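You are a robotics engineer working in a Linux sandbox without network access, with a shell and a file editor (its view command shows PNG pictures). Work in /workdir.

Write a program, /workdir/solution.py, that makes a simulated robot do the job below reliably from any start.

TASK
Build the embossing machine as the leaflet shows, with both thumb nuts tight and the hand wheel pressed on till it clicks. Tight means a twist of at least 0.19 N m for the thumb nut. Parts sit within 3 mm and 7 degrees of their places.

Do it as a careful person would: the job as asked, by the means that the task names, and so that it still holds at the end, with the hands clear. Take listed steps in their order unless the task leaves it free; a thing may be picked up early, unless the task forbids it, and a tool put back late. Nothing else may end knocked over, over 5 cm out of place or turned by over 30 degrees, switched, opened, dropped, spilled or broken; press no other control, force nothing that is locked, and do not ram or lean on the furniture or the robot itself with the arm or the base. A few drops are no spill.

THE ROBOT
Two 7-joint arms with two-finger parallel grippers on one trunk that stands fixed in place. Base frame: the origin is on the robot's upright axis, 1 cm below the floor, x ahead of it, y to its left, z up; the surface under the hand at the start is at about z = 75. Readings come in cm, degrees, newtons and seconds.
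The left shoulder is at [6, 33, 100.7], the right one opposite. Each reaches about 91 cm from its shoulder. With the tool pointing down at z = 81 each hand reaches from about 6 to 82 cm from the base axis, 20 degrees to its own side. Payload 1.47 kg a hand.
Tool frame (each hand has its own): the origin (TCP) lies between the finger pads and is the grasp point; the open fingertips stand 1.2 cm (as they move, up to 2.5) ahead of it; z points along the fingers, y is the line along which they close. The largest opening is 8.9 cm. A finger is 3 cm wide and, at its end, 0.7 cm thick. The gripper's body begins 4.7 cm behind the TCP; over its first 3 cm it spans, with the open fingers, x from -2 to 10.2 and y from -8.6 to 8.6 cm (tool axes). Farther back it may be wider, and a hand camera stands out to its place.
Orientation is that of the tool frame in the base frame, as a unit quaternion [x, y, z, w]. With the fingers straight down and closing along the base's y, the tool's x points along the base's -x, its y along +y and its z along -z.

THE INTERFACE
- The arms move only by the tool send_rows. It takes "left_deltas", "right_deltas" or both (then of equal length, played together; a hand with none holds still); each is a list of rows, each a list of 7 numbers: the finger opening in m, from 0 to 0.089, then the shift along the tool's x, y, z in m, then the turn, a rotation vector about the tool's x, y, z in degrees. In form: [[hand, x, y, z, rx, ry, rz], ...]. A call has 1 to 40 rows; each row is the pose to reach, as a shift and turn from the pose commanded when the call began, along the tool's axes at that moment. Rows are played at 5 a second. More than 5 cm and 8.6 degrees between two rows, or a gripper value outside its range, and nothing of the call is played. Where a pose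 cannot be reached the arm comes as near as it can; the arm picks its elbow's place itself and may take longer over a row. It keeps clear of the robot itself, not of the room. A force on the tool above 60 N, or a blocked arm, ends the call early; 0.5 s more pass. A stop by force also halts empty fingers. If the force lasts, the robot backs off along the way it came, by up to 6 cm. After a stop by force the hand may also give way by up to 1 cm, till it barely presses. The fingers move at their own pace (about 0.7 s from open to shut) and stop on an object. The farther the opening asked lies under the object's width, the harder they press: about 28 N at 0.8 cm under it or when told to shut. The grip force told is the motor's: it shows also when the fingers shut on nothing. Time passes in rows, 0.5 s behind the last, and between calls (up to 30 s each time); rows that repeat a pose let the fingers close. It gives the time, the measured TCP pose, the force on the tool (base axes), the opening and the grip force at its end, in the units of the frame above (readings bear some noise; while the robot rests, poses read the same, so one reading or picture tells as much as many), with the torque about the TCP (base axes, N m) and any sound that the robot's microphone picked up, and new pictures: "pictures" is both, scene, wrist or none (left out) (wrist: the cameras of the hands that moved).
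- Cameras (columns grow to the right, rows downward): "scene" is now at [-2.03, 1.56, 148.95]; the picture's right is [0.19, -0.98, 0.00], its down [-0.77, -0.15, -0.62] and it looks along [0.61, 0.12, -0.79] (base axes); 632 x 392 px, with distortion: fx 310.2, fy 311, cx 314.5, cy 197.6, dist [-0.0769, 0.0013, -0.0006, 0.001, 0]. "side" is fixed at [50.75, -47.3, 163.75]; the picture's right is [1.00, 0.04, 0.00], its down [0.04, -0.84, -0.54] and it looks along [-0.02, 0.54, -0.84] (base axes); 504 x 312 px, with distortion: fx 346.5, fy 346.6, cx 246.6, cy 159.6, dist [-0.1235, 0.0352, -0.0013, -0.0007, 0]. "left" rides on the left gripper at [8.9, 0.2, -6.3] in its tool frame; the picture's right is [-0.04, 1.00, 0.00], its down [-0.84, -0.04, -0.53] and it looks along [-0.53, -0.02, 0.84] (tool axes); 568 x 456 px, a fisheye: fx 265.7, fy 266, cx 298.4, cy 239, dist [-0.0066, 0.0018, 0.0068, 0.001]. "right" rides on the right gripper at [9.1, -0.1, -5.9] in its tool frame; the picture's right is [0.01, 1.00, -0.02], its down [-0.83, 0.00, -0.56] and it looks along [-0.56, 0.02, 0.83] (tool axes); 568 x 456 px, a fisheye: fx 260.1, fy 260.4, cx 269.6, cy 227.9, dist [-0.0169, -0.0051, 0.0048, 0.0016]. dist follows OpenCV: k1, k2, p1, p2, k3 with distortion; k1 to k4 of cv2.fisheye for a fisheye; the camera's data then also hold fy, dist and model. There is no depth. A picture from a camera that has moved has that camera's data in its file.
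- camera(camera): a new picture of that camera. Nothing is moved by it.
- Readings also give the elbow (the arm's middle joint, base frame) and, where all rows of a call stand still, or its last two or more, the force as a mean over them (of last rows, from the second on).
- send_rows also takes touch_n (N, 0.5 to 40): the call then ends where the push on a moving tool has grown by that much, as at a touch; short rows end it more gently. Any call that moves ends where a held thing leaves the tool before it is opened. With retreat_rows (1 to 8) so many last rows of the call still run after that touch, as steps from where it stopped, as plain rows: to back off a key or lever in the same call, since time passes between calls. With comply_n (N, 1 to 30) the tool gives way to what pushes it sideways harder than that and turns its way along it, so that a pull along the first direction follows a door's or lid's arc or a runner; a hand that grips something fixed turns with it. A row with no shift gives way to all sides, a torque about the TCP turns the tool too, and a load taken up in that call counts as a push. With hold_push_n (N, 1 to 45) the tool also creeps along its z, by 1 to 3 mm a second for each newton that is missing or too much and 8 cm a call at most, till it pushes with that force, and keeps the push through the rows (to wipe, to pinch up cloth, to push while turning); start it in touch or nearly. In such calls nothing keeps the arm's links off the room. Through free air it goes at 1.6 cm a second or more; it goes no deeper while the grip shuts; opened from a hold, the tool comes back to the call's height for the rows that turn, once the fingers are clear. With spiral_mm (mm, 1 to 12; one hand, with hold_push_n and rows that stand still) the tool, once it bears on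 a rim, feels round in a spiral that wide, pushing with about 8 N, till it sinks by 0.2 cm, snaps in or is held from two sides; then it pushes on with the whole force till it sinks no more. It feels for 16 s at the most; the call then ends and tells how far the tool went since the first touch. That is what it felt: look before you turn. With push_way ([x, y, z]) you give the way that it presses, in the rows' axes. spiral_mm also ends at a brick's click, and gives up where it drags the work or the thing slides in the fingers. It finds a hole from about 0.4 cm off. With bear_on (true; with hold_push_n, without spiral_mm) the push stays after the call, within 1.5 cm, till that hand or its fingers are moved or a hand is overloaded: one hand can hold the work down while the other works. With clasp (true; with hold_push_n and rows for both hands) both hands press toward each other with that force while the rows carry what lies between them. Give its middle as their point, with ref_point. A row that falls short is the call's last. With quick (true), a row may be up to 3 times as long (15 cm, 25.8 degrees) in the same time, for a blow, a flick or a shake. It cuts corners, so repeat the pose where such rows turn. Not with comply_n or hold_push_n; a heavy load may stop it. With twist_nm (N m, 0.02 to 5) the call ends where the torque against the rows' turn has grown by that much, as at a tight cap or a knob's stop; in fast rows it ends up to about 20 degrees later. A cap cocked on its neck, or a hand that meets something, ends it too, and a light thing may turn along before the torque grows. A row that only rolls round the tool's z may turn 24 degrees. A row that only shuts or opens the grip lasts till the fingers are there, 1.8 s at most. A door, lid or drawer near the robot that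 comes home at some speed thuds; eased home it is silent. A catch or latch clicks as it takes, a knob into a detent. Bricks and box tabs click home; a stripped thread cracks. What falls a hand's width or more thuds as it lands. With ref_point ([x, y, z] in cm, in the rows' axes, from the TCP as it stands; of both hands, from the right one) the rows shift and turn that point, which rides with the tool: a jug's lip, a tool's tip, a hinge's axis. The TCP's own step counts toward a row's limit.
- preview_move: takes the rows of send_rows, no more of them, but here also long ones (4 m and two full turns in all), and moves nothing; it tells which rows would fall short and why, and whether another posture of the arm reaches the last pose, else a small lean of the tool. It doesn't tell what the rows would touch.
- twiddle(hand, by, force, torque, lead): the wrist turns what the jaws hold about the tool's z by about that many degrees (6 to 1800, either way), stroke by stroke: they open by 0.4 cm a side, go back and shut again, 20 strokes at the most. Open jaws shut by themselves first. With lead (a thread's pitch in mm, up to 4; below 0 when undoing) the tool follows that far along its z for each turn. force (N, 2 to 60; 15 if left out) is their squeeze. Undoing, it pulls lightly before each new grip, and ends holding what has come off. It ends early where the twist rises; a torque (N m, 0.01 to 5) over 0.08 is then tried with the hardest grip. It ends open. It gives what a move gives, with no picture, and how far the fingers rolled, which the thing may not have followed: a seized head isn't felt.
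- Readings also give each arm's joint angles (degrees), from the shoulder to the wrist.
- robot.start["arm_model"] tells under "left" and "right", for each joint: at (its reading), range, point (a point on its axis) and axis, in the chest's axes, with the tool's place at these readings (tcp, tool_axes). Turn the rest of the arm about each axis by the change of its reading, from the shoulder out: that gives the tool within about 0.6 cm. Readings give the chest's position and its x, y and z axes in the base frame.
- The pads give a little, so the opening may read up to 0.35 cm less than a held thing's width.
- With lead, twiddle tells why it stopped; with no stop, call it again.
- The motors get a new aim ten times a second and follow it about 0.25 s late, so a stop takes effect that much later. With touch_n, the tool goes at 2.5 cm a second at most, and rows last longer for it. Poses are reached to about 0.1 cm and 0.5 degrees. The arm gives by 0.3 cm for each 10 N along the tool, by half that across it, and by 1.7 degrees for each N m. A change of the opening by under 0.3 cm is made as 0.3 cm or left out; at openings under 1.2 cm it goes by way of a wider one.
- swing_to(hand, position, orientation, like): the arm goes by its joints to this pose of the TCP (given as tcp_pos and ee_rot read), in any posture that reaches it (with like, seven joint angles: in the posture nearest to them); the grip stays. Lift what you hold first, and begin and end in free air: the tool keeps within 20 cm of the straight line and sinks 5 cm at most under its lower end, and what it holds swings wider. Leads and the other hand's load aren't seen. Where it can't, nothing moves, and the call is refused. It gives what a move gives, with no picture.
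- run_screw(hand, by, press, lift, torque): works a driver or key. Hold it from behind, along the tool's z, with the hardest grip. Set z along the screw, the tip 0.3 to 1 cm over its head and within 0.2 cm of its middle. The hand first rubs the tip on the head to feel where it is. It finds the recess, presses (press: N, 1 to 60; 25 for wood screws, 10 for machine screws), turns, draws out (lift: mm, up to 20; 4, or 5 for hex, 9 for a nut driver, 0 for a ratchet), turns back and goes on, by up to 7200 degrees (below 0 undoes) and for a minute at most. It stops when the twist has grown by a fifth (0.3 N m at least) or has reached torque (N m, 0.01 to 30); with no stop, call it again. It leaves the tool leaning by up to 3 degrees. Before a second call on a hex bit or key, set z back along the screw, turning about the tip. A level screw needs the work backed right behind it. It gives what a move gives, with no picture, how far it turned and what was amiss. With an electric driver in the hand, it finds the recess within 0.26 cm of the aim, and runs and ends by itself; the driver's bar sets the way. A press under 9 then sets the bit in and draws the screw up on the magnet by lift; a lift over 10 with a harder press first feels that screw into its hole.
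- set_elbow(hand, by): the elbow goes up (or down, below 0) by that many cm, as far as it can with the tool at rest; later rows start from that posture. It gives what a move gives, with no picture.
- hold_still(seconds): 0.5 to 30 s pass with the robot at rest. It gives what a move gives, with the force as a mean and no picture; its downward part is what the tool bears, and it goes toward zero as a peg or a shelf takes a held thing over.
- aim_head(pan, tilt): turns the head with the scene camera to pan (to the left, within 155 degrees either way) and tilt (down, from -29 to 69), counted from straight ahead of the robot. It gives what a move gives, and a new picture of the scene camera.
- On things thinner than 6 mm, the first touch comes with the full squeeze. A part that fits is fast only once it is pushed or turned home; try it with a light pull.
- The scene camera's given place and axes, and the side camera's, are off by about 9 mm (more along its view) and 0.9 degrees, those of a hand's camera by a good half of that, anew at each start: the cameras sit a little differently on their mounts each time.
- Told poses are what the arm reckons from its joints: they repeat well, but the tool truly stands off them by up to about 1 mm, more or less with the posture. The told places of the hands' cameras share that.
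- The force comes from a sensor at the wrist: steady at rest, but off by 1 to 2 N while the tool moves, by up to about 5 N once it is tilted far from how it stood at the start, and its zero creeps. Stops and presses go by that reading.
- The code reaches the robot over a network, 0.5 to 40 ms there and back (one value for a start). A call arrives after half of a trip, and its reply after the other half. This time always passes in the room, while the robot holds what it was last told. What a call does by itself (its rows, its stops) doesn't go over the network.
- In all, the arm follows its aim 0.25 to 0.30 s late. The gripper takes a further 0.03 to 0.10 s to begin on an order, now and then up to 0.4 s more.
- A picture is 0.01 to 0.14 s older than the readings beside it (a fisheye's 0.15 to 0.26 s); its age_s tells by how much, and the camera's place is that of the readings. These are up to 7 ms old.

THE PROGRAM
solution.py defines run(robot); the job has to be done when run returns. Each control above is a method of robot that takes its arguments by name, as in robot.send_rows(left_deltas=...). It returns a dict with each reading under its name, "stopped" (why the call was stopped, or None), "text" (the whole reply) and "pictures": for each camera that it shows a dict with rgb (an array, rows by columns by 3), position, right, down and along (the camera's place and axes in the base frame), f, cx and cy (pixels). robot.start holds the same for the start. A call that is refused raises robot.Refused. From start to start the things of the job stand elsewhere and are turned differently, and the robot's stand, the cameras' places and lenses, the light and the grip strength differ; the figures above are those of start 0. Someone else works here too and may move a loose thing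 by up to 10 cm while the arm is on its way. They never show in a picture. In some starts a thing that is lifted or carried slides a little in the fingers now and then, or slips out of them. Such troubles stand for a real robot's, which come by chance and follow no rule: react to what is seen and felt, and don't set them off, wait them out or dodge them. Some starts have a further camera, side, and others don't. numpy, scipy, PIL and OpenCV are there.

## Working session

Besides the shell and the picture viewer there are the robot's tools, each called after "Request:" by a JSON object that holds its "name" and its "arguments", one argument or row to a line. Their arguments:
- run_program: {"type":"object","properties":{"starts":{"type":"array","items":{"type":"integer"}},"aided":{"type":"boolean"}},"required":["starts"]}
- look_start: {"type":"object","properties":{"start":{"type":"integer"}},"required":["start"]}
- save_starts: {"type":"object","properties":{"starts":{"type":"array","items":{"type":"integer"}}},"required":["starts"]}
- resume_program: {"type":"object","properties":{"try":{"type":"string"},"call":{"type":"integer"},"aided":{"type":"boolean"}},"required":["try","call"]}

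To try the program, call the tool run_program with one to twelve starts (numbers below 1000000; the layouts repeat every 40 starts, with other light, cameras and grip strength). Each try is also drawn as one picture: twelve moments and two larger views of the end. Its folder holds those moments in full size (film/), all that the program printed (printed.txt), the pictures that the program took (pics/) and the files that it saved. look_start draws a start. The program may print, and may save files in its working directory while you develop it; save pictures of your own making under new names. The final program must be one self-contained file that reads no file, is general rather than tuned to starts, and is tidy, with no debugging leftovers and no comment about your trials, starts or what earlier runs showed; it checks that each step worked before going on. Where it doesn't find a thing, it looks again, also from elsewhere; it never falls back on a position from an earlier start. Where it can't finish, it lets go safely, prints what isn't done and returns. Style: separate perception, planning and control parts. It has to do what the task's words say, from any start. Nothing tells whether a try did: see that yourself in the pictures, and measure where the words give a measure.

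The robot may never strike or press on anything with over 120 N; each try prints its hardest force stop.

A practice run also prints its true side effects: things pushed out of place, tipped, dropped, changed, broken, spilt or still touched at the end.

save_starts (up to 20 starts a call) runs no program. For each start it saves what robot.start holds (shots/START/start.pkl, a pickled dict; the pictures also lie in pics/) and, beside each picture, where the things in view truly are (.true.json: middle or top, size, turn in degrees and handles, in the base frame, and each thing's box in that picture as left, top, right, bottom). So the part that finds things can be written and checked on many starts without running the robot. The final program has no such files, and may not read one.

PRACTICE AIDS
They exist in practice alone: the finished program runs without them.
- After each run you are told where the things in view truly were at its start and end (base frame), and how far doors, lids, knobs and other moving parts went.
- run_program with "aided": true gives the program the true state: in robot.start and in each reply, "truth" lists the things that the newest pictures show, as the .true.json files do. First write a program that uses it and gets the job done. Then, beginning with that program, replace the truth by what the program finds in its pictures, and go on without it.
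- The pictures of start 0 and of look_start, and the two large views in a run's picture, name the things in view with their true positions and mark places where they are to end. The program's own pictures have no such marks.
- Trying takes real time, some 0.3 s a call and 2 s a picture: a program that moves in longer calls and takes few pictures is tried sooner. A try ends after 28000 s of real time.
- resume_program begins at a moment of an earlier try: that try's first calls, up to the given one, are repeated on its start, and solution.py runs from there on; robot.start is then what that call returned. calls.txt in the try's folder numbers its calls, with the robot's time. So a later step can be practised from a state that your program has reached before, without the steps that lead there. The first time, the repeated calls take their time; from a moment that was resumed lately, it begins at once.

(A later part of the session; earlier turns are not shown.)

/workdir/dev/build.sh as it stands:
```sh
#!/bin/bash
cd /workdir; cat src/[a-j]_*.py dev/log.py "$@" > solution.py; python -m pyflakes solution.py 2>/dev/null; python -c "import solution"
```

```bash
cd /workdir && cat src/c_vision.py src/d_finding.py | head -c 29500
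```

```text
# =====================================================================================================
# Perception: pictures, and the matching of shapes against them
# =====================================================================================================

class View:
    """One picture, with its lens and its camera's place."""

    def __init__(self, picture, tool=None, opening=None, mount_error=None):
        self.rgb = np.asarray(picture["rgb"], np.float32)
        self.focal = np.array([picture["f"], picture.get("fy", picture["f"])])
        self.centre = np.array([picture["cx"], picture["cy"]])
        self.fisheye = picture.get("model") == "fisheye"
        self.lens = np.asarray(picture.get("dist", np.zeros(5)), float)
        self.told = shift(*picture["position"])
        axes = np.array([picture["right"], picture["down"], picture["along"]], float).T
        self.told[:3, :3] = Rotation.from_matrix(axes).as_matrix()
        self.tool = tool
        self.riders = [] if tool is None else [Body("hand", tool, shape=hand_shape(round(opening, 1), False))]
        self.pads = None if tool is None else Body("pads", tool, shape=pads_shape(round(opening, 2)))
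        self.correct(np.eye(4) if mount_error is None else mount_error)
        self.smooth = cv2.GaussianBlur(self.rgb, (0, 0), 0.6)
        self.usable = self._usable_pixels()
        self._edge_maps = {}

    def correct(self, mount_error):
        self.mount_error, self.pose = mount_error, self.told @ mount_error
        self.eye = self.pose[:3, 3]

    def _usable_pixels(self):
        """All but the margin, and the black corners of a fisheye's picture."""
        usable = np.zeros(self.rgb.shape[:2], bool)
        usable[4:-4, 4:-4] = True
        if self.fisheye:
            rows, columns = np.indices(usable.shape)
            radius = np.hypot(columns - self.centre[0], rows - self.centre[1])
            usable &= radius < np.percentile(radius[self.smooth.max(2) > 30], 99.8) - 6
        return usable

    def _bend(self, angle):
        k1, k2, k3, k4 = self.lens[:4].tolist()
        square = angle * angle
        return angle * (1 + square * (k1 + square * (k2 + square * (k3 + square * k4))))

    def pixels_of_local(self, local):
        if self.fisheye:
            aside = np.hypot(local[..., 0], local[..., 1]) + 1e-12
            flat = local[..., :2] * (self._bend(np.arctan2(aside, local[..., 2])) / aside)[..., None]
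        else:
            x, y = np.moveaxis(local[..., :2] / np.maximum(local[..., 2:], 1e-3), -1, 0)
            k1, k2, p1, p2, k3 = self.lens
            r2 = np.minimum(x * x + y * y, 3.0)
            radial = 1 + r2 * (k1 + r2 * (k2 + r2 * k3))
            flat = np.stack([x * radial + 2 * p1 * x * y + p2 * (r2 + 2 * x * x),
                             y * radial + 2 * p2 * x * y + p1 * (r2 + 2 * y * y)], -1)
        return flat * self.focal + self.centre

    def pixels(self, points):
        return self.pixels_of_local((points - self.eye) @ self.pose[:3, :3])

    def rays(self, pixels):
        flat = (np.asarray(pixels, float) - self.centre) / self.focal
        if self.fisheye:
            bent = norm(flat, axis=-1, keepdims=True) + 1e-12
            angle = bent
            for _ in range(8):
                angle = angle + bent - self._bend(angle)
            local = np.concatenate([flat * np.sin(angle) / bent, np.cos(angle)], -1)
        else:
            flat = cv2.undistortPoints(flat.reshape(-1, 1, 2), np.eye(3), self.lens).reshape(flat.shape)
            local = unit(np.concatenate([flat, np.ones_like(flat[..., :1])], -1))
        return local @ self.pose[:3, :3].T

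    def cells(self, pixels):
        """Row and column indices of pixel places, held within the picture."""
        rows, columns = self.usable.shape
        return (np.clip(pixels[..., 1] + 0.5, 0, rows - 1).astype(int),
                np.clip(pixels[..., 0] + 0.5, 0, columns - 1).astype(int))

    def colours(self, pixels):
        grid = pixels.astype(np.float32).reshape(len(pixels), -1, 2)
        return cv2.remap(self.smooth, grid, None, cv2.INTER_CUBIC).reshape(pixels.shape[:-1] + (3,))

    def tint(self, pixels, colour):
        """How strongly the pixels have that colour, on a logarithmic scale."""
        red, green, blue = np.log(self.smooth[self.cells(pixels)] + 10).T
        return {"purple": 3 * (0.65 * blue + 0.35 * red - green), "brass": (red + green) / 2 - blue,
                "white": np.minimum(2.5 * blue - 1.5 * red, 4 * green - 3 * blue), "dark": -np.maximum(green, blue)}[colour]

    def screens(self, others=(), but=None):
        """The others, with the hand that carries the camera, and its load."""
        return list(others) + [rider for rider in self.riders if rider.kind != but]

    def shows(self, points, screens=()):
        """Whether points lie in the picture, and behind none of the screens."""
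        seen = self.usable[self.cells(self.pixels(points))]
        for screen in screens:
            toward = unit(points - self.eye)
            passing = norm(np.cross(toward, screen.middle - self.eye), axis=1) < screen.radius
            index = np.flatnonzero(seen & passing)
            if len(index):
                seen[index] = ~screen.blocks(points[index] - 0.15 * toward[index], self.eye)
        return seen

    def outline(self, body, screens=()):
        """Indices, pixels and pixel normals of the body's edge points that this view shows."""
        placement = body.placement
        index = body.shape.edges_seen(carry(inv(placement), self.eye))
        screens = screens if body.kind == "pads" else self.screens(screens, body.kind)
        index = index[self.shows(carry(placement, body.shape.points[index]), screens)]
        pixels = self.pixels(carry(placement, body.shape.points[index]))
        ahead = self.pixels(carry(placement, body.shape.points[index] + 0.01 * body.shape.tangents[index]))
        return index, pixels, unit(ahead - pixels)[:, ::-1] * (1, -1)

    def edge_maps(self, spread):
        """Edge strength, up to 100, for eight directions, spread over so many pixels; a crossing edge counts against."""
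        if spread not in self._edge_maps:
            soft = cv2.GaussianBlur(self.rgb, (0, 0), 1.0)
            dx, dy = (cv2.Sobel(soft, cv2.CV_32F, a, 1 - a, scale=0.125) for a in (1, 0))
            double = np.stack([(dx * dx - dy * dy).sum(2), 2 * (dx * dy).sum(2)], -1)
            energy = norm(double, axis=2)
            floor = (1.2 + 0.025 * soft.mean(2)) ** 2 + 0.7 * cv2.GaussianBlur(energy, (0, 0), 1.5)
            double *= (self.usable / (energy + floor))[..., None]
            maps = []
            for angle in np.arange(8) * np.pi / 4:
                strength = np.clip(1.5 * double @ np.float32([np.cos(angle), np.sin(angle)]), 0, 1) ** 2
                wide = cv2.dilate(cv2.blur(strength, (2, 2)), np.ones((2 * spread - 1,) * 2, np.uint8))
                maps.append(cv2.GaussianBlur(wide, (0, 0), 0.5 * spread))
            self._edge_maps[spread] = (100 * np.stack(maps) - 40 * np.roll(maps, 4, axis=0)).astype(np.int8)
        return self._edge_maps[spread]

    def nearest_edges(self, pixels, normals, reach):
        """For each pixel, how far along its normal a like-directed edge lies, and how clear that is (0 to 1)."""
        steps = np.arange(-reach - 1, reach + 1.01, 0.5)
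        along = normals[:, ::-1] * (1, -1)
        patch = self.colours(pixels[:, None, None] + steps[:, None, None] * normals[:, None, None]
                             + np.array([-1.5, 0, 1.5])[:, None] * along[:, None, None])
        profile = patch.mean(2)
        slope = norm(profile[:, 2:] - profile[:, :-2], axis=2)
        skew = norm(patch[:, 2:-2, 2] - patch[:, 2:-2, 0], axis=2) / 3
        before, peak, after = slope[:, :-2], slope[:, 1:-1], slope[:, 2:]
        floor = 1.5 + 0.02 * profile[:, 2:-2].mean(2)
        merit = np.sqrt(peak / floor) * np.exp(-0.9 * (steps[2:-2] / reach) ** 2)
        merit *= (peak >= before) & (peak > after) & (peak > floor) & (skew < 0.6 * peak)
        best = np.arange(len(pixels)), merit.argmax(1)
        fraction = 0.5 * (before - after)[best] / np.minimum((before - 2 * peak + after)[best], -1e-6)
        clearness = np.clip((peak / floor)[best] / 3, 0, 1) * (merit[best] > 0)
        return steps[2:-2][best[1]] + 0.5 * np.clip(fraction, -1, 1), clearness


def edge_equations(sightings, values, free, reach, screens):
    """For all edge points: how they move with the free parameters, how far off they lie, and how clear that is."""
    nudged = [sightings(values + 1e-3 * np.eye(len(values))[k]) for k in free]
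    slopes, misses, weights = [np.zeros((0, len(free)))], [[]], [[]]
    for n, (view, body) in enumerate(sightings(values)):
        index, pixels, normals = view.outline(body, screens)
        if len(index):
            miss, clearness = view.nearest_edges(pixels, normals, reach)
            moved = np.array([carry(other[n][1].placement, other[n][1].shape.points[index]) for other in nudged])
            slopes.append(((view.pixels(moved) - pixels) * normals).sum(2).T / 1e-3)
            misses.append(miss)
            weights.append(clearness)
    return np.vstack(slopes), np.concatenate(misses), np.concatenate(weights)


def fit_edges(sightings, spreads, reaches, screens=(), first_guess=0.0):
    """Finds the parameters under which modelled edges lie best on the edges in the pictures.

    sightings(parameters) lists (view, body). The parameters are expected within their spreads of zero.
    Returns them, with the share of the edge points that found their edge.
    """
    spreads = np.asarray(spreads, float)
    free = np.flatnonzero(spreads)
    values, support = np.zeros(len(spreads)) + first_guess, 0.0
    for reach in reaches:
        slopes, misses, weights = edge_equations(sightings, values, free, reach, screens)
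        stiffness, change = 2 / spreads[free] ** 2, np.zeros(len(free))
        for tolerance in np.maximum(0.6, reach * np.array([0.6, 0.4, 0.3, 0.2, 0.2])):
            trust = weights / (1 + ((misses - slopes @ change) / tolerance) ** 2) ** 2
            change = np.linalg.solve(slopes.T * trust @ slopes + np.diag(stiffness),
                                     slopes.T * trust @ misses - stiffness * values[free])
        values[free] += change
        support = weights[abs(misses - slopes @ change) < 1.0].sum() / max(len(misses), 20)
    return values, support


def refine(body, views, spreads, reaches=(5, 3, 2, 2), screens=(), axes=np.eye(3)):
    """The body moved onto its edges in the views, and the share of its edges found.

    The spreads tell how far it may shift along the axes and turn about them, round its middle.
    """
    pivot = shift(*body.middle)
    pivot[:3, :3] = axes
    local = inv(pivot) @ body.pose

    def moved(step):
        return body.at(pivot @ from_step(step) @ local)

    step, support = fit_edges(lambda step: list(itertools.product(views, [moved(step)])), spreads, reaches, screens)
    return moved(step), support


def contrast(body, views, screens=()):
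    """How clearly, up to 1, the body's colour ends at its outline."""
    if body.kind not in COLOURS:
        return 1.0
    steps = []
    for view in views:
        _, pixels, normals = view.outline(body, screens)
        if len(pixels):
            sides = [pixels + 2.2 * normals, pixels - 2.2 * normals]
            hits = [body.blocks(view.eye + 300 * view.rays(side), view.eye).astype(int) for side in sides]
            step = (hits[0] - hits[1]) * np.subtract(*(view.tint(side, COLOURS[body.kind]) for side in sides))
            steps += np.clip(step[hits[0] != hits[1]] / 0.25, -1, 1).tolist()
    return max(sum(steps), 0.0) / max(len(steps), 15)


def likeness(body, views, screens):
    """How clearly, up to 1, the body shows its colour, a nut its dark hole, and a roller its dark gear."""
    if body.kind in DARK_MARKS:
        points = carry(body.placement, DARK_MARKS[body.kind])
        facing = [view for view in views if body.kind != "nut" or unit(view.eye - body.middle) @ body.pose[:3, 2] > 0.4]
        tints = [view.tint(view.pixels(points), "dark") for view in facing if view.shows(points, view.screens()).all()]
        if facing:
            return np.mean([np.clip((tint[:8].mean() - np.sort(tint[8:])[-2]) / 0.2, 0, 1) for tint in tints] or [0.0])
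    return np.sqrt(contrast(body, views, screens))


def match_scores(sightings, shifts, pitch, screens=()):
    """How well the edges of bodies match their views, for shifts that lie a pitch apart in the bodies' axes."""
    scores, count = np.zeros(len(shifts)), 0
    for view, body in sightings:
        index, _, normals = view.outline(body, screens)
        if len(index) < 8:
            continue
        keep = np.unique(np.linspace(0, len(index) - 1, 70).astype(int))
        spread = int(np.clip(round(0.6 * pitch * view.focal[0] / norm(body.middle - view.eye)), 1, 6))
        directions = np.round(np.arctan2(normals[keep, 1], normals[keep, 0]) * 8 / np.pi).astype(int) % 8
        seen_from = inv(view.pose) @ body.pose
        local = carry(seen_from, body.scale * body.shape.points[index[keep]]).astype(np.float32)
        cells = view.cells(view.pixels_of_local(local + (shifts @ seen_from[:3, :3].T).astype(np.float32)[:, None]))
        scores += view.edge_maps(spread)[(directions, *cells)].sum(1) / 100
        count += len(keep)
    return scores / max(count, 30)


def sweep(bodies, views, shifts, pitch, screens=()):
    """Each of the bodies at the shift where it matches best, with its score, the best first."""
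    found = []
    for body in bodies:
        scores = match_scores([(view, body) for view in views], shifts @ body.pose[:3, :3], pitch, screens)
        found.append((body.at(shift(*shifts[scores.argmax()]) @ body.pose), scores.max()))
    return ranked(found)


def ranked(fits):
    return sorted(fits, key=lambda fit: -fit[1])


def best_few(fits, count=3):
    return [body for body, _ in ranked(fits)[:count]]


def grid(extent, pitch, heights=(0.0,)):
    line = pitch * np.arange(-round(extent / pitch), round(extent / pitch) + 1)
    return box(line, line, heights)


MOUNT_SPREADS = [0.4, 0.4, 0.8, 0.25, 0.25, 0.25]
SHAKE_SPREADS = [0.02, 0.02, 0.02, 0.05, 0.05, 0.05]
LEVEL = [2, 2, 0, 0, 0, 10]
FREE = [1, 1, 1, 8, 8, 8]
FRAME_SEEN, PART_SEEN, BOARD_SEEN, LOAD_SEEN = 0.36, 0.33, 0.22, 0.2


def mount_from_pads(views):
    """A first estimate of how far a hand's camera sits off its told place, from where it shows the finger pads."""
    shifts = grid(1.5, 0.125, np.arange(-2.2, 2.3, 0.2))
    scores = match_scores([(view, view.pads) for view in views],
                          shifts @ (inv(views[0].tool) @ views[0].pose)[:3, :3].T, 0.18)
    return views[0].mount_error @ shift(*-shifts[(scores - 0.02 * norm(shifts, axis=1)).argmax()])


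def calibrate(frame, views_by_hand):
    """Fits the frame, its scale and the mounts of the hands' cameras together, and corrects the views."""
    listed = [(hand, view) for hand, views in enumerate(views_by_hand) for view in views]

    def split(values):
        steps = [from_step(step) for step in values[1:].reshape(-1, 6)]
        return Body("frame", frame.pose @ steps[0], frame.scale + values[0]), steps[1:], steps[-len(listed):]

    def sightings(values):
        body, mounts, shakes = split(values)
        pairs = []
        for (hand, view), shake in zip(listed, shakes):
            lens, told = view.pose @ inv(mounts[hand]), inv(view.told)
            pairs += [(view, body.at(lens @ shake @ told @ body.pose)), (view, view.pads.at(lens @ told @ view.tool))]
        return pairs

    spreads = [0.1, 2, 2, 2, 0, 0, 9] + MOUNT_SPREADS * len(views_by_hand) + SHAKE_SPREADS * len(listed)
    guess = np.concatenate([np.zeros(7), *(to_step(views[0].mount_error) for views in views_by_hand), np.zeros(6 * len(listed))])
    values, support = fit_edges(sightings, spreads, (12, 9, 6, 4, 3, 2, 2), first_guess=guess)
    frame, mounts, _ = split(values)
    for hand, view in listed:
        view.correct(mounts[hand])
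    return frame, support


def colour_spots(views, colour, size, centre, extent, count, screens=()):
    """The places on the level of the centre where a patch of that colour and size stands out most."""
    places = centre + grid(extent, size / 5)
    side = round(np.sqrt(len(places)))
    total, seen_by = np.zeros((side, side)), np.zeros((side, side))
    for view in views:
        shown = view.shows(places, view.screens(screens)).reshape(side, side).astype(float)
        tint = view.tint(view.pixels(places), colour).reshape(side, side)
        tint = shown * (tint - (np.median(tint[shown > 0]) if shown.any() else 0))
        inner, outer = (ndimage.gaussian_filter(tint, sigma) / (ndimage.gaussian_filter(shown, sigma) + 1e-3)
                        for sigma in (1.3, 4.0))
        total += shown * (inner - 0.6 * outer)
        seen_by += shown
    value = total / (seen_by + 0.3)
    peaks = np.flatnonzero((value == ndimage.maximum_filter(value, 7)) & (value > 0.05))
    return places[peaks[np.argsort(-value.ravel()[peaks])[:count]]]


def spun(kind, place, scale, yaws, rest=np.eye(4)):
    return [Body(kind, shift(*place) @ turn("z", yaw) @ rest, scale) for yaw in yaws]


def merit_of(body, support, views, screens):
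    """How surely, up to 1, the views show the body there: by its edges, its colour, and how much of it is in sight."""
    shares = sorted(len(view.outline(body, screens)[0]) / max(len(body.shape.edges_seen(carry(inv(body.placement), view.eye))), 1)
                    for view in views)
    in_sight = min(1.0, np.mean(shares[-2:]) / 0.75)
    return support * in_sight * likeness(body, views, screens)


def best_fit(bodies, views, spreads, reaches=(5, 3, 2, 2), screens=()):
    """The best of some guesses after each was moved onto its edges, and how well it matches (up to 1)."""
    fits = [refine(body, views, spreads, reaches, screens) for body in bodies]
    return max(((body, merit_of(body, support, views, screens)) for body, support in fits),
               key=lambda fit: fit[1], default=(None, 0.0))


def find_frame_roughly(view, level):
    """The frame as the scene camera shows it, and how well it matches."""
    guesses = []
    for spot in colour_spots([view], "purple", 14, np.array([65, 0, level + DECK]), 45, 3):
        guesses += best_few(sweep(spun("frame", spot - (0, 0, DECK), 1.0, range(-180, 0, 10)), [view], grid(5, 0.5), 0.7))
    return best_fit(guesses, [view], LEVEL)


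def align_scene(view, frame):
    """Shifts the scene camera so that it shows the frame where the hands' cameras found it."""
    shown = best_fit(best_few(sweep([frame], [view], grid(4, 0.4), 0.5)), [view], [2, 2, 0, 0, 0, 1])[0]
    view.correct(inv(view.told) @ shift(*(frame.middle - shown.middle)) @ view.pose)


def find_boards(view, frame):
    """The two dark boards on which the kit is laid out, and how well the poorer one matches."""
    fits = {"roller board": [], "fittings board": []}
    for spot in colour_spots([view], "dark", 16, frame.pose[:3, 3], 42, 6):
        for kind, found in fits.items():
            guesses = sweep(spun(kind, spot, frame.scale, range(-180, 0, 6)), [view], grid(7, 0.5), 0.7, [frame])
            found.append(best_fit(best_few(guesses), [view], LEVEL, screens=[frame]))
    pairs = [(a, b) for a, b in itertools.product(*fits.values()) if gap(a[0].pose, b[0].pose)[0] > 17]
    a, b = max(pairs, key=lambda pair: pair[0][1] + pair[1][1], default=[(None, 0.0)] * 2)
    return [a[0], b[0]], min(a[1], b[1])


def find_leaflet(views, frame):
    """The leaflet, which stands behind the kit, and how well it matches."""
    guesses = spun("leaflet", frame.pose[:3, 3] + (30, 0, 0), 1.0, range(-135, -44, 3))
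    return best_fit(best_few(sweep(guesses, views, grid(24, 0.8), 1.4), 6), views, LEVEL, (9, 5, 3, 2), [frame])


def find_table_edge(view, things):
    """A point on the table's front edge, and the direction into the table."""
    corners = np.vstack([carry(thing.placement, thing.shape.solids[0]) for thing in things])
    middle, best = np.r_[corners[:, :2].mean(0), corners[:, 2].min()], (0, None, None)
    for yaw in range(-16, 17):
        inward, along = turn("z", yaw)[:3, :2].T
        depths = ((corners - middle) @ inward).min() + np.arange(1.0, -22, -0.25)
        points = middle + depths[:, None, None] * inward + np.arange(-40, 40, 2.0)[:, None] * along
        colours = np.log(np.maximum(view.colours(view.pixels(points)), 0) + 10)
        steps = np.percentile(norm(colours[4:] - colours[:-4], axis=2), 35, axis=1)
        first = np.argmax(steps > 0.5 * steps.max())
        first += steps[first:first + 5].argmax()
        if steps[first] > best[0]:
            best = steps[first], middle + depths[first + 2] * inward, inward
    return best[1:]


def refit_board(board, views, screens):
    """A board fitted anew from close by, and how well it matches."""
    guesses = spun(board.kind, board.pose[:3, 3], board.scale, heading(board.pose) + np.arange(0, 360, 90))
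    guesses = best_few(sweep(guesses, views, grid(3, 0.3), 0.5, screens), 4)
    return best_fit(guesses, views, LEVEL, (8, 5, 3, 2), screens)


# How parts are looked for: the size and height of the patch of colour that they show (none, where their colour
# tells too little), how far they may lie from its middle, the pitch of the search, the step and the period of
# their yaw when upright, and the heights over the ground at which rails, cradles or a peg may carry them.
SEARCHES = {
    "platform": ((5.5, 3.7), 3.0, 0.35, 9, 180, (0,)),
    "bridge": ((7.0, 1.3), 5.4, 0.45, 6, 180, (0.1, 0.8, 1.5)),
    "wheel": ((4.0, 3.9), 2.1, 0.3, 12, 360, (0, 0.65)),
    "block": ((1.7, 1.1), 0.9, 0.15, 18, 360, (0,)),
    "nut": (None, 2.4, 0.2, 15, NUT_FLAT, (0,)),
    "short roller": (None, 3.0, 0.5, 8, 360, (0, 0.6)),
}


def search_kind(kind):
    """Both rollers are looked for by what they have in common."""
    return "short roller" if kind == "long roller" else kind


def settle(guesses, views, world):
    """The best fit of a resting part. It is taken to lie askew only where that matches clearly better."""
    levelled, reaches, screens = guesses, (6, 4, 3, 2, 2), world.things()
    if guesses[0].kind.endswith("roller"):
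        levelled = guesses = guesses[:3] + [guess.at(guess.pose @ turn("z", 180)) for guess in guesses[:2]]
    if guesses[0].radius < 3:
        reaches, lying = (3, 2, 2), [laid_flat(guess, world.ground(guess.middle[None])[0]) for guess in guesses]
        levelled = [flat if np.less(gap(flat.pose, guess.pose), (0.35, 8)).all() else guess for flat, guess in zip(lying, guesses)]
    level, askew = best_fit(levelled, views, LEVEL, reaches, screens), best_fit(guesses, views, FREE, reaches, screens)
    return askew if askew[1] > level[1] + (0.03 if levelled == guesses else 0.12) else level


def overlap(a, b):
    """Whether two bodies claim the same room."""
    return a.kind == b.kind and norm(a.middle - b.middle) < 0.5 * a.radius or (b.distance(a.probes) < -0.1).mean() > 0.15


def is_post(body, world):
    """Whether what looks like a block is the brass post that carries the hand wheel."""
    point = np.array([[*body.middle[:2], world.table + 3.0]])
    return body.kind == "block" and world.boards[1].distance(point)[0] < 1.0


def find_parts(kind, rests, count, views, centre, extent, world):
    """The best matches of a part round a place on the table, apart from the others, with their merits."""
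    patch, stray, pitch, step, period, heights = SEARCHES[kind]
    part, others, centre = Body(kind, np.eye(4), world.scale), world.things(), np.r_[centre[:2], world.table]
    if patch:
        above = (0, 0, BOARD + patch[1])
        spots = colour_spots(views, COLOURS[kind], patch[0], centre + above, extent, 2 * count + 3, others) - above
    else:
        spots = centre + grid(max(extent - stray, 0), 2 * stray)
    candidates = []
    for spot in spots:
        fits = []
        for tipped, rest in enumerate(rests):
            shifts = grid(stray, pitch, part.scale * np.array((0,) if tipped else heights))
            shifts[:, 2] += world.ground(spot + shifts) - world.table
            guesses = [part.at(set_on(part, spot, turn("z", yaw) @ rest)) for yaw in range(0, 360 if tipped else period, step)]
            fits += sweep(guesses, views, shifts, 1.3 * pitch, others if stray < 1 else ())[:3]
        candidates.append((best_few(fits, 4), ranked(fits)[0][1]))
    found = []
    for body, merit in ranked(settle(guesses, views, world) for guesses in best_few(candidates, 2 * count + 3)):
        rivals = [world.frame, world.leaflet] + world.fitted + world.loose + [other for other, _ in found]
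        if world.inside_edge(body.middle) > -2.5 and not is_post(body, world) and not any(overlap(body, other) for other in rivals):
            found.append((body, merit))
    return found[:count]


def reconcile(part, views, screens):
    """A small part where the last view shows it, turned as all show it, although they disagree a little on its place."""
    def sightings(values):
        pose = shift(*part.middle) @ from_step(values) @ shift(*-part.middle) @ part.pose
        return [(view, part.at(shift(*offset) @ pose)) for view, offset in zip(views, values[6:].reshape(-1, 3))]

    return sightings(fit_edges(sightings, [2, 2, 0.1, 0, 0, 10] + [0.06] * 3 * len(views), (4, 3, 2, 2), screens)[0])[-1][1]


def refit_part(part, views, world):
    """A part that was seen before, fitted anew near its place, and how well it matches."""
    pitch, yaws = (0.15, range(-18, 19, 9)) if part.radius < 3 else (0.25, (-5, 0, 5))
    turned = [part.at(shift(*part.middle) @ turn("z", yaw) @ shift(*-part.middle) @ part.pose) for yaw in yaws]
    seen, merit = settle([part] + best_few(sweep(turned, views, grid(5 * pitch, pitch), 1.3 * pitch, world.things())), views, world)
    return (reconcile(seen, views, world.things()) if part.radius < 3 else seen), merit


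def refit_frame(world, views, pose):
    """The frame fitted anew near a pose, and the share of its edges found."""
    frame, spreads = world.frame.at(pose), [1, 1, 0.02, 0, 0, 5]
    screens = [part.at(pose @ part.pose) for part in world.built.values()] + world.loose
    turned = [frame.at(pose @ turn("z", yaw)) for yaw in np.linspace(-6, 6, 9)]
    fits = [refine(guess, views, spreads, (4, 3, 2, 2), screens)
            for guess in [frame] + best_few(sweep(turned, views, grid(0.9, 0.1), 0.13, screens), 2)]
    fits.append(refine(frame, views, spreads, (8, 5, 3, 2, 2), screens))
    return max(fits, key=lambda fit: fit[1] - 0.1 * gap(fit[0].pose, pose)[0])


def find_moved_frame(world, views):
    """The frame wherever it has been pushed, and the share of its edges found."""
    machine = world.machine
    guesses = [machine.at(machine.pose @ turn("z", yaw)) for yaw in range(-60, 61, 4)]
    poses = [refine(guess, views, LEVEL, (14, 10, 7, 5, 3))[0].pose for guess in best_few(sweep(guesses, views, grid(12, 0.4), 0.5), 6)]
    return ranked(refit_frame(world, views, pose) for pose in poses + [machine.pose])[0]


def refit_load(load, views, screens):
    """A held part, in the tool's axes, as the views show it, and the share of its edges found.

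    It is taken to have slid along the pads, or swivelled between them, only where that matches clearly better.
    """
    def slid(pose, step):
        return shift(z=1.5) @ from_step(step) @ shift(z=-1.5) @ pose

    def edges_shown(held):
        return len(views[0].outline(held.at(tool @ held.pose), screens)[0])

    def fit(guess, slide, swivel, reaches, doubt):
        step, support = fit_edges(lambda step: [(view, load.at(view.tool @ slid(guess, step))) for view in views],
                                  [slide, 0.02, slide, 0.1, swivel, 0.1], reaches, screens)
        seen = load.at(slid(guess, step))
        support *= min(1.0, edges_shown(seen) / max(edges_shown(load), 1))
        unsure = small and norm(seen.middle - load.middle) < 0.2 and gap(seen.pose, load.pose)[1] < 5.5
        return (load if unsure else seen, support), support - doubt

    small, tool = load.radius < 3, views[0].tool
    fits = [fit(load.pose, 0.02, 0.1, (3, 2, 2), 0.0), fit(load.pose, 0.12, 0.1, (9, 6, 4, 2, 2), 0.05 if small else 0.015),
            fit(load.pose, 0.2, 6, (12, 9, 6, 4, 3, 2, 2), 0.15 if small else 0.045)]
    if ranked(fits)[0][1] < (0.25 if small else 0.6):
        swivelled = [load.at(tool @ slid(load.pose, (0, 0, 0, 0, angle, 0))) for angle in range(-70, 71, 5)]
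        shifts = grid(1.5, 0.1)[:, [0, 2, 1]] @ tool[:3, :3].T
        fits += [fit(inv(tool) @ guess.pose, 0.1, 4, (4, 3, 2, 2), 0.15) for guess in best_few(sweep(swivelled, views, shifts, 0.13, screens))]
    return best_few(fits)[0]


def find_seated(part, way_in, views, screens):
    """A part as the views show it in its seat or short of it, and how surely (up to 1) it is there."""
    spins = [part.at(part.pose @ turn("z", yaw)) for yaw in (range(0, NUT_FLAT, 9) if part.kind == "nut" else (0,))]
    short = best_few(sweep(spins, views, np.linspace(0, 1, 15)[:, None] * way_in, 0.2, screens))[0]
    fits = []
    for guess, doubt in ((part, 0.0), (short, 0.1)):
        seen, support = refine(guess, views, [0.2, 0.2, 0.2, 3, 3, 5], screens=screens)
        merit = support * (1.0 if part.kind == "wheel" else np.sqrt(contrast(seen, views, screens)))
        fits.append(((seen, merit), merit - doubt))
    re
```

```bash
cd /workdir && cat src/c_vision.py src/d_finding.py | tail -c +29501
```

```text
turn best_few(fits)[0]


def shaft_end_merit(roller, views, screens):
    """How clearly a roller shows the longer shaft that takes the hand wheel."""
    return refine(Body("shaft end", roller.pose, roller.scale), views, [0.01, 0.01, 0, 0, 0, 0], (2,), screens)[1]


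class World:
    """What is known of the table and of the things on it."""

    def __init__(self, frame, leaflet):
        self.frame, self.leaflet = frame, leaflet
        self.table = frame.pose[2, 3]
        self.boards, self.edge = [], None
        self.loose, self.built, self.failed_grips = [], {}, []

    @property
    def scale(self):
        return self.frame.scale

    @property
    def fitted(self):
        return [part.at(self.frame.pose @ part.pose) for part in self.built.values()]

    @property
    def machine(self):
        """The frame and the parts in it as one body."""
        solids = [carry(part.placement, solid) / self.scale for part in self.built.values() for solid in part.shape.solids]
        return Body("machine", self.frame.pose, self.scale, Shape(self.frame.shape.solids + solids, 0.4))

    def things(self, but=None):
        return [thing for thing in [self.frame, self.leaflet] + self.fitted + self.boards + self.loose if thing is not but]

    def ground(self, places):
        """The height of the table, board, deck or bridge under each place."""
        slabs = [(board, BOARD) for board in self.boards] + [(self.frame, DECK)]
        slabs += [(part, BRIDGE_PLATE) for part in self.fitted if part.kind == "bridge"]
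        heights = np.full(len(places), self.table)
        for slab, thickness in slabs:
            top = slab.pose[2, 3] + self.scale * thickness
            heights[slab.distance(places * (1, 1, 0) + (0, 0, top - 0.2)) < 0] = top
        return heights

    def inside_edge(self, points):
        """How far points lie behind the table's front edge."""
        return (points - self.edge[0]) @ self.edge[1]
```

```bash
cd /workdir && cat src/f_plans.py
```

```text
# A seat lists the poses, in the frame's axes, in which a part sits right, and the offsets along its way in.
Seat = namedtuple("Seat", "name kind poses way")
# A grasp gives the tool's pose in the part's axes.
Grasp = namedtuple("Grasp", "hold width cost")
Transfer = namedtuple("Transfer", "side grasp opening goal cost")

LOWER_AXIS, WHEEL_SEAT = 4.6, 8.65


def leaflet_seats(scale):
    """The seats of all parts, in the order of the leaflet."""
    def seat(name, kind, place, turns, *way):
        return Seat(name, kind, [shift(*scale * np.array(place)) @ spin for spin in turns], scale * np.array(way))

    def spins(axis, angles):
        return [turn(axis, angle) for angle in angles]

    # A roller's gear and a block's flange go down beside the upright, and only then up against it.
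    seats, ends = [], (("gear", -1), ("wheel", 1))
    for kind, level, axis in (("long roller", "lower", LOWER_AXIS), ("short roller", "upper", LOWER_AXIS + JOURNAL + BLOCK_HEIGHT)):
        top = UPRIGHT_TOP - axis
        seats.append(seat(kind, kind, (0, 0, axis), spins("x", range(-60, 61, 15)),
                          (-0.35, 0, top + 2.2), (-0.35, 0, top + 0.85), (-0.08, 0, top + 0.8)))
        seats += [seat(f"{level} bearing block at the {end} end", "block", (a * BLOCK_SEAT, 0, axis + JOURNAL / 2), spins("z", [90 - 90 * a]),
                       (-a * 0.2, 0, top + 0.3), (-a * 0.2, 0, top - 1.25), (a * 0.08, 0, top - 1.3)) for end, a in ends]
    seats.append(seat("top bridge", "bridge", (0, 0, UPRIGHT_TOP), spins("z", (0, 180)), (0, 0, 2.6)))
    seats += [seat(f"thumb nut at the {end} end", "nut", (*a * STUD, UPRIGHT_TOP + BRIDGE_PLATE),
                   spins("z", range(0, 360, NUT_FLAT)), (0, 0, 2.0)) for end, a in ends]
    seats += [seat(f"{which} feed platform", "platform", (0, a * (POCKET_Y + 0.07), DECK), spins("z", (0, 180)),
                   (0, a * 1.2, 1.8), (0, 0, 1.2)) for which, a in (("rear", 1), ("front", -1))]
    return seats + [seat("hand wheel", "wheel", (WHEEL_SEAT, 0, LOWER_AXIS), [np.eye(4)], (2.6, 0, 0))]


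def pinches(point, width, depths, leans, turns=(np.eye(4),), cost=0.0, asides=(0.0,)):
    """Grasps that close on a point along y, from above or leaning about y, with the camera on either side.

    The fingertips pass the point by one of the depths, and the pads' middle lies one of the ways aside;
    the first of each is preferred.
    """
    return [Grasp(shift(*point) @ spin @ turn("y", lean) @ shift(aside) @ turn("z", flip) @ TOOL_DOWN @ shift(z=depth - finger_tip(width)),
                  width, cost + 2 * abs(depth - depths[0]) + 0.5 * abs(aside - asides[0]))
            for spin, lean, flip, depth, aside in itertools.product(turns, leans, (0, 180), depths, asides)]


@lru_cache(None)
def seating_grasps(kind, scale):
    """The grasps in which a part can go into its seat."""
    leans, across = range(-40, 41, 10), [turn("z", 90)]
    if kind.endswith("roller"):
        return pinches((0, 0, 0), 2.6 * scale, (1.0, 0.6), range(-30, 31, 10), [turn("x", roll) for roll in range(-30, 31, 15)])
    if kind == "block":
        return [grasp for lean in (3, 8, 13) for grasp in pinches(
            (FLANGE_FACE * scale - 0.1, 0, 0.65 + 3 * np.sin(np.radians(lean))), 1.8 * scale, (0,), [-lean], asides=(-1.5,))]
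    if kind == "bridge":
        return (pinches((0, 0, 1.9 * scale), 1.25 * scale, (0.9, 0.6, 0.3), leans)
                + pinches((0, 0, 1.9 * scale), 5.5 * scale, (0.9, 0.6, 0.3), leans, across, 1.0))
    if kind == "nut":
        return pinches((0, 0, 0.9 * scale), NUT_WIDTH * scale, (0.5,), [0], [turn("z", yaw) for yaw in range(0, 180, NUT_FLAT)])
    if kind == "platform":
        return pinches((0, 0, 3.3 * scale), 8.0 * scale, (0.9,), leans, across)
    return pinches((0.1 * scale, 0, 0), 5.2 * scale, (1.0,), range(10, 41, 10))


@lru_cache(None)
def moving_grasps(kind, scale):
    """The grasps in which a part can be put down elsewhere."""
    all_round, grasps, asides = range(-180, 180, 15), list(seating_grasps(kind, scale)), (0.0, -1.1, 1.1)
    if kind == "block":
        for (x, width, yaw), z in itertools.product(((-0.4, 1.8, 0), (0.3, 0.96, 0), (0, 1.35, 90)), (0, -0.5, 0.5)):
            grasps += pinches(scale * np.array([x, 0, BLOCK_HEIGHT / 2 + z]), width * scale, (0.45, 0.15), all_round,
                              [turn("z", yaw)], 2 * abs(z), asides)
        grasps += pinches((0, 0, BLOCK_HEIGHT / 2 * scale), 1.9 * scale, (0.45, 0.15, -0.15), all_round, [turn("x", 90)], 0, asides)
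    if kind == "nut":
        grasps += pinches((0, 0, 0.8 * scale), NUT_WIDTH * scale, (0.4, 0.15), all_round,
                          [turn("z", yaw) for yaw in range(0, 180, NUT_FLAT)], asides=asides)
    if kind == "bridge":
        for a in (-1, 1):
            grasps += pinches(scale * np.array([0, a * 1.9, BRIDGE_PLATE / 2]), BRIDGE_PLATE * scale, (0.4,), [0], [turn("x", -90 * a)], 1.0)
    if kind == "platform":
        grasps += pinches((0, 0, 3.8 * scale), 5.0 * scale, (1.2,), all_round, cost=0.5)
        grasps += pinches((0, 0, 2.3 * scale), 8.0 * scale, (0.6, 0.0), all_round, [turn("z", 90)], 0.5)
        for a in (-1, 1):
            grasps += pinches((a * 3.3 * scale, 0, 3.3 * scale), 5.0 * scale, (1.0,), all_round, cost=1.0)
    if kind == "wheel":
        grasps += pinches((0.1 * scale, 0, 0), 5.2 * scale, (1.0, 0.5), all_round,
                          [turn("x", roll) for roll in range(0, 180, 30)], asides=(0.0, -0.8, 0.8))
    return grasps


def way_out(part):
    """The poses through which a part leaves its place: up, and a wheel first off its peg."""
    if part.kind == "wheel" and abs(part.pose[2, 0]) < 0.3:
        return [shift(z=0.05) @ part.pose @ shift(3.3 * part.scale), shift(z=2) @ part.pose @ shift(3.3 * part.scale)]
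    return [shift(z=2.5) @ part.pose]


def backed_off(tool, part):
    """The tool drawn back until its fingers are clear of the part."""
    return tool @ shift(z=-(5.0 if part.kind == "wheel" else 3.5))


def bracing(scale, distance):
    """The tool's pose, in the frame's axes, in which its shut fingertips stand so far from the lower gear's face."""
    return (shift(-GEAR_FACE * scale - distance, 0, (LOWER_AXIS - 0.1) * scale) @ turn("y", -22) @ shift(-1.62)
            @ TOOL_DOWN @ shift(z=0.15 - finger_tip(SHUT)))


def resting_poses(part, spot, slant=0, tipped=0):
    """Poses in which the part can be let go at the spot, on its foot or tipped; from a slant it falls into place."""
    rests = RESTS[part.kind][part.kind == "wheel":][tipped:tipped + 1]
    slants = [turn(axis, sense * slant) for axis in "xy" for sense in (-1, 1)] if slant else [np.eye(4)]
    return [set_on(part, spot, turn("z", yaw) @ over @ rest) for yaw, over, rest in
            itertools.product(range(0, 360 if tipped else SEARCHES[search_kind(part.kind)][4], 30), slants, rests)]


class Planner:
    """Chooses arms, grasps and places."""

    def __init__(self, world, reaches):
        self.world, self.reaches = world, reaches

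    def room(self, tool, opening, obstacles):
        return clearance([hand_at(tool, opening)], obstacles, self.world.table, 1.0)

    def picking(self, side, part, grasp):
        """What it costs to take the part in this grasp, and how wide the fingers open for it."""
        tool, obstacles = part.pose @ grasp.hold, self.world.things(but=part)
        way = [backed_off(tool, part), between(backed_off(tool, part), tool, 0.5), tool]
        best, nearly_shut = (np.inf, None), min(grasp.width + 0.3, WIDE_OPEN)
        for play, cost in ((1.4, 0.0), (0.7, 1.0)):
            opening = min(grasp.width + play, WIDE_OPEN)
            room = self.room(tool, opening, obstacles)
            if room > 0.1 and cost < best[0] and all(self.room(tool, width, [part]) > 0.03 for width in (opening, nearly_shut)):
                room = min(room, *(self.room(pose, opening, obstacles) for pose in way[:2]))
                if room > 0.1:
                    best = min(best, (cost + 10 * max(0.0, 0.3 - room), opening))
        if best[1] is None:
            return best
        mishaps = sum(np.less(gap(tool, failed), (1.5, 25)).all() for failed in self.world.failed_grips)
        return best[0] + 3 * mishaps + self.reaches[side].posture(way + [pose @ grasp.hold for pose in way_out(part)])[1], best[1]

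    def placing(self, side, part, grasp, way):
        """What it costs to bring the part along the way and let go at its end."""
        tools, obstacles = [pose @ grasp.hold for pose in way], self.world.things(but=part)
        opening = min(grasp.width + 0.7, WIDE_OPEN)
        room = self.room(tools[-1], opening, obstacles)
        if room < 0.05:
            return np.inf
        tools.append(backed_off(tools[-1], part))
        room = min(room, self.room(tools[0], opening, obstacles), self.room(tools[-1], opening, obstacles))
        hidden = any(obstacle.blocks(part.at(way[0]).middle[None], carry(tools[0], CAMERA))[0] for obstacle in obstacles)
        return 6 * max(0.0, 0.5 - room) + 4 * hidden + self.reaches[side].posture(tools)[1] if room > 0.05 else np.inf

    def transfer(self, part, grasps, goals, offsets, patience=40):
        """The best arm, grasp and goal for bringing the part to one of the goals, by way of the offsets."""
        holds, ups, options = np.array([grasp.hold for grasp in grasps]), np.array([part.pose] + goals)[:, 2, :3].T, []
        tips = np.array([carry(grasp.hold, [(x, 0, finger_tip(grasp.width)) for x in (-1.5, 1.5)]) for grasp in grasps])
        above_foot = ((tips @ ups).min(1) > part.scale * (part.shape.corners @ ups).min(0)).T
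        for side, reach in self.reaches.items():
            picks, places = part.pose @ holds, np.array(goals)[:, None] @ holds
            slack = np.minimum(reach.slack(picks), np.minimum(reach.slack(places), reach.slack(shift(*offsets[0]) @ places)))
            lean = np.degrees(np.arccos(np.clip(-picks[:, 2, 2], -1, 1))), np.degrees(np.arccos(np.clip(-places[..., 2, 2], -1, 1)))
            cost = (lean[0] / 20) ** 2 + (lean[1] / 15) ** 2 + [grasp.cost for grasp in grasps] + 1 / np.maximum(slack, 0.3)
            fit = (slack > 0.4) & (np.maximum(*lean) < 62) & above_foot[0] & above_foot[1:]
            options += [(cost[n, k], side, k, n) for n, k in zip(*np.nonzero(fit))]
        best, picking = None, {}
        for cost, side, k, n in sorted(options):
            if best and (cost > best.cost or patience <= 0):
                break
            if (side, k) not in picking:
                picking[side, k] = self.picking(side, part, grasps[k])
            effort, opening = picking[side, k]
            if np.isfinite(effort):
                patience -= 1
                effort += self.placing(side, part, grasps[k], [shift(*offset) @ goals[n] for offset in offsets] + [goals[n]])
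                if np.isfinite(effort) and (best is None or cost + effort < best.cost):
                    best = Transfer(side, grasps[k], opening, n, cost + effort)
        return best

    def to_seat(self, part, seat, patience=40):
        """The best transfer into the seat. The wheel goes on from the right, while the left hand backs its shaft."""
        frame, planner = self.world.frame.pose, Planner(self.world, {"right": self.reaches["right"]}) if part.kind == "wheel" else self
        return planner.transfer(part, seating_grasps(part.kind, part.scale), [frame @ pose for pose in seat.poses],
                                seat.way @ frame[:3, :3].T, patience)

    def without(self, *parts):
        """A planner for the table as it would be without these loose parts."""
        world = copy.copy(self.world)
        world.loose = [part for part in world.loose if part not in parts]
        return Planner(world, self.reaches)

    def free_spots(self, part, shunned=None):
        """Level places with room for the part: far from a shunned point, or else where both arms reach."""
        world, girth = self.world, part.scale * norm(part.shape.corners[:, :2], axis=1).max()
        places = grid(45, 1.5) + (55, 0, 0)
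        places = places[world.inside_edge(places) > girth + 2.0]
        places[:, 2] = world.ground(places)
        ring = lathe("z", ((0, girth + 0.7),), sides=8)
        level = np.all([world.ground(places + offset) == places[:, 2] for offset in ring], axis=0)
        crowd = np.vstack([thing.probes for thing in world.things(but=part)])
        room = np.full(len(places), np.inf)
        for height in np.unique(places[:, 2]):
            here = places[:, 2] == height
            room[here] = KDTree(crowd[crowd[:, 2] > height + 0.3, :2]).query(places[here, :2])[0] - girth
        tools = np.array([shift(*place) @ shift(z=4) @ TOOL_DOWN for place in places])
        slacks = np.array([reach.slack(tools) for reach in self.reaches.values()])
        merit = 2 * np.minimum(room, 3.0) + np.minimum(slacks.max(0), 3) - norm(places - part.middle, axis=1) / 15
        merit += np.minimum(world.inside_edge(places), 10) * (1.5 if part.kind == "wheel" else 0.2)
        if shunned is None:
            merit += np.clip(slacks.min(0), -8, 3)
        else:
            merit += np.minimum(np.minimum(*(norm(places - point, axis=1) for point in (shunned, world.frame.middle))), 22)
        spots = []
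        for k in np.argsort(-merit):
            if level[k] and room[k] > 0.8 and slacks[:, k].max() > -3 and all(norm(places[k] - spot) > 5 for spot in spots):
                spots.append(places[k])
        return spots[:8]

    def to_any(self, part, goals):
        """The best transfer after which the part looks as at one of the goals, with its goal."""
        goals = [goal @ same for goal in goals for same in symmetries(part.kind, part.scale)]
        plan = goals and self.transfer(part, moving_grasps(part.kind, part.scale), goals, [(0, 0, 2.0)])
        return (plan, goals[plan.goal]) if plan else None

    def to_better_place(self, part, seat):
        """A transfer to a free spot from which the part can be seated; failing that, to any spot."""
        spots, later = self.free_spots(part), self.without(part)
        for spot in spots:
            onward = ranked((goal, -plan.cost) for goal in resting_poses(part, spot) if (plan := later.to_seat(part.at(goal), seat, 0)))
            if move := self.to_any(part, [goal for goal, merit in onward if merit > onward[0][1] - 1.5]):
                return move
        return self.to_spots(part, spots)

    def to_spots(self, part, spots):
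        """A transfer to one of the spots. A part that has fallen over and can't be set upright is turned halfway."""
        manners = [(slant, tipped) for tipped in range(1 if part.pose[2, 2] > 0.8 else 3) for slant in (0, 15, 30)]
        for manner, spot in itertools.product(manners, spots):
            if move := self.to_any(part, resting_poses(part, spot, *manner)):
                return move
        return None

    def can_take(self, part):
        return self.transfer(part, moving_grasps(part.kind, part.scale), [part.pose], [(0, 0, 2.0)], 0) is not None

    def in_the_way(self, part):
        """A loose part that keeps the hands from this one and can be taken out of the way."""
        near = sorted((other for other in self.world.loose if other is not part), key=lambda other: other.distance(part.probes).min())[:4]
        for others in itertools.chain(itertools.combinations(near, 1), itertools.combinations(near, 2)):
            if self.without(*others).can_take(part):
                for other in others:
                    if self.to_spots(other, self.free_spots(other, part.middle)):
                        return other
        return None

    def aside(self, side, part, hold, width):
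        """A pose in which the arm can put down the part that it holds."""
        for tipped, spot in itertools.product(range(4), self.free_spots(part)):
            goals = [goal @ same for goal in resting_poses(part, spot, 0, tipped) for same in symmetries(part.kind, part.scale)]
            for goal in sorted(goals, key=lambda goal: (goal @ hold)[2, 2])[:24]:
                if np.isfinite(self.placing(side, part, Grasp(hold, width, 0.0), [shift(z=2.0) @ goal, goal])):
                    return goal
        return None

    # ----- where the frame stands

    def station_cost(self, poses, seats):
        """How badly the arms reach the seats with the frame at each of the poses."""
        world, cost = self.world, np.zeros(len(poses))
        for seat in seats:
            place = seat.poses[0][:3, 3]
            hand = shift(*place) @ shift(z=max(seat.way[0, 2], 3.0) + 3.0)
            leans = {"platform": turn("x", -10 * np.sign(place[1])), "wheel": turn("y", 25)}
            tools = poses @ hand @ leans.get(seat.kind, np.eye(4)) @ TOOL_DOWN
            short = {side: np.maximum(0, 2.0 - reach.slack(tools)) for side, reach in self.reaches.items()}
            owner = "left" if seat.kind in ROLLER_BOARD_KINDS else "right"
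            cost += 3 * np.minimum(*short.values()) + 0.6 * np.minimum(short[owner], 10.0 if seat.kind == "platform" else 2.0)
            if seat.kind == "wheel":
                cost += 3 * short["right"] + 3 * np.maximum(0, 2.0 - self.reaches["left"].slack(poses @ shift(z=3) @ bracing(world.scale, 0)))
                crowd = np.vstack([thing.probes for thing in [world.leaflet] + world.boards])
                tall = KDTree(crowd[crowd[:, 2] > world.table + 1.7, :2])
                cost += 2 * np.maximum(0, 7.0 - tall.query((poses @ shift(*place + seat.way[0]))[:, :2, 3])[0])
        return cost

    def station(self, due, later):
        """A better pose to which the frame can slide, so that the arms reach the seats; None if it stands well."""
        world, frame = self.world, self.world.frame
        yaws = range(-130, 131, 10) if world.built else range(-60, 61, 5)
        moves = np.array([(0, 0, 0), *itertools.product(range(-20, 9), range(-16, 17), yaws)], float)
        poses = np.array([shift(x, y) @ frame.pose @ turn("z", yaw) for x, y, yaw in moves])
        half, corners = frame.scale * frame.shape.high[:2], frame.scale * frame.shape.solids[0]
        margin = world.inside_edge(corners @ poses[:, :3, :3].swapaxes(1, 2) + poses[:, None, :3, 3]).min(1)
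        cost = self.station_cost(poses, due) + 0.3 * self.station_cost(poses, later)
        cost += 0.8 * np.maximum(0, 1.0 - margin) if later else 3.0 * np.maximum(0, 1.5 - margin)
        for part in world.loose:
            cost += np.maximum(0, 3.5 + part.radius - (abs((inv(poses) @ np.r_[part.middle, 1])[:, :2]) - half).max(1))
        cost += norm(moves[:, :2], axis=1) / 20 + abs(moves[:, 2]) / 60
        crowd = np.vstack([thing.probes for thing in [world.leaflet] + world.boards + world.loose])
        crowd = crowd[(crowd[:, 2] < world.table + 6) & (norm(crowd - frame.middle, axis=1) < 40)]

        def room(pose):
            return min((abs(carry(inv(pose), crowd)[:, :2]) - half).max(1).min(), world.inside_edge(carry(pose, corners)).min() + 4)

        for k in np.argsort(cost):
            if cost[k] > cost[0] - 1.0:
                break
            if margin[k] > -1.5 and room(poses[k]) > 1.0 and all(
                    room(between(frame.pose, poses[k], share)) > min(0.6, room(frame.pose) - 0.1) for share in np.linspace(0.1, 0.9, 9)):
                return poses[k]
        return None

    def frame_slide(self, goal):
        """The transfer that slides the frame to the goal: by the bridge's handle once that is fast, else by an upright."""
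        world, scale, leans = self.world, self.world.scale, range(-40, 41, 10)
        kinds = [part.kind for part in world.built.values()]
        if "nut" in kinds:
            world = copy.copy(world)
            world.frame, world.built = world.machine, {}
            grasps = pinches((0, 0, (UPRIGHT_TOP + 1.9) * scale), 1.25 * scale, (0.9, 0.6, 0.3), leans)
        else:
            grasps = [grasp for a in (-1, 1) for grasp in
                      pinches(scale * np.array([a * STUD[0], -a * 0.9, 9.0]), 0.8 * scale, (0.9, 0.5), leans, [turn("z", 90)])
                      + pinches(scale * np.array([a * STUD[0], 0, 9.5]), 5.2 * scale, (1.5,), leans, cost=1.0)]
        return Planner(world, self.reaches).transfer(world.frame, grasps, [goal], [(0, 0, 0)])
```

```bash
cd /workdir && cat > dev/final.sh <<'E'
#!/bin/bash
cd /workdir; cat src/[a-j]_*.py | grep -vE "^\s*(note|checkpoint)\(" > solution.py; python -c "import solution"; python dev/lint.py solution.py | grep -v "unused local"; grep -nE "off_truth|note\(|checkpoint|truth" solution.py; wc -l solution.py
E
chmod +x dev/final.sh; dev/final.sh; python dev/lint.py solution.py | head -20; awk 'length>140' solution.py | wc -l;  awk 'length>120' solution.py | wc -l; dev/build.sh
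```

```text
unused: []
attrs? {'SOLVED', 'SWIVELS'}
2300 solution.py
unused local centre in lathe
unused local angles in lathe
unused local spacing in __init__
unused local centre in _rim_points
unused local radius in _rim_points
unused local up in _rim_points
unused local prong in frame_solids
unused local but in screens
unused local n in edge_equations
unused local points in likeness
unused local kind in spun
unused local place in spun
unused local scale in spun
unused local rest in spun
unused local spreads in best_fit
unused local reaches in best_fit
unused local rest in find_parts
unused local pose in sightings
unused local step in lambda
unused local but in things
4
64
```

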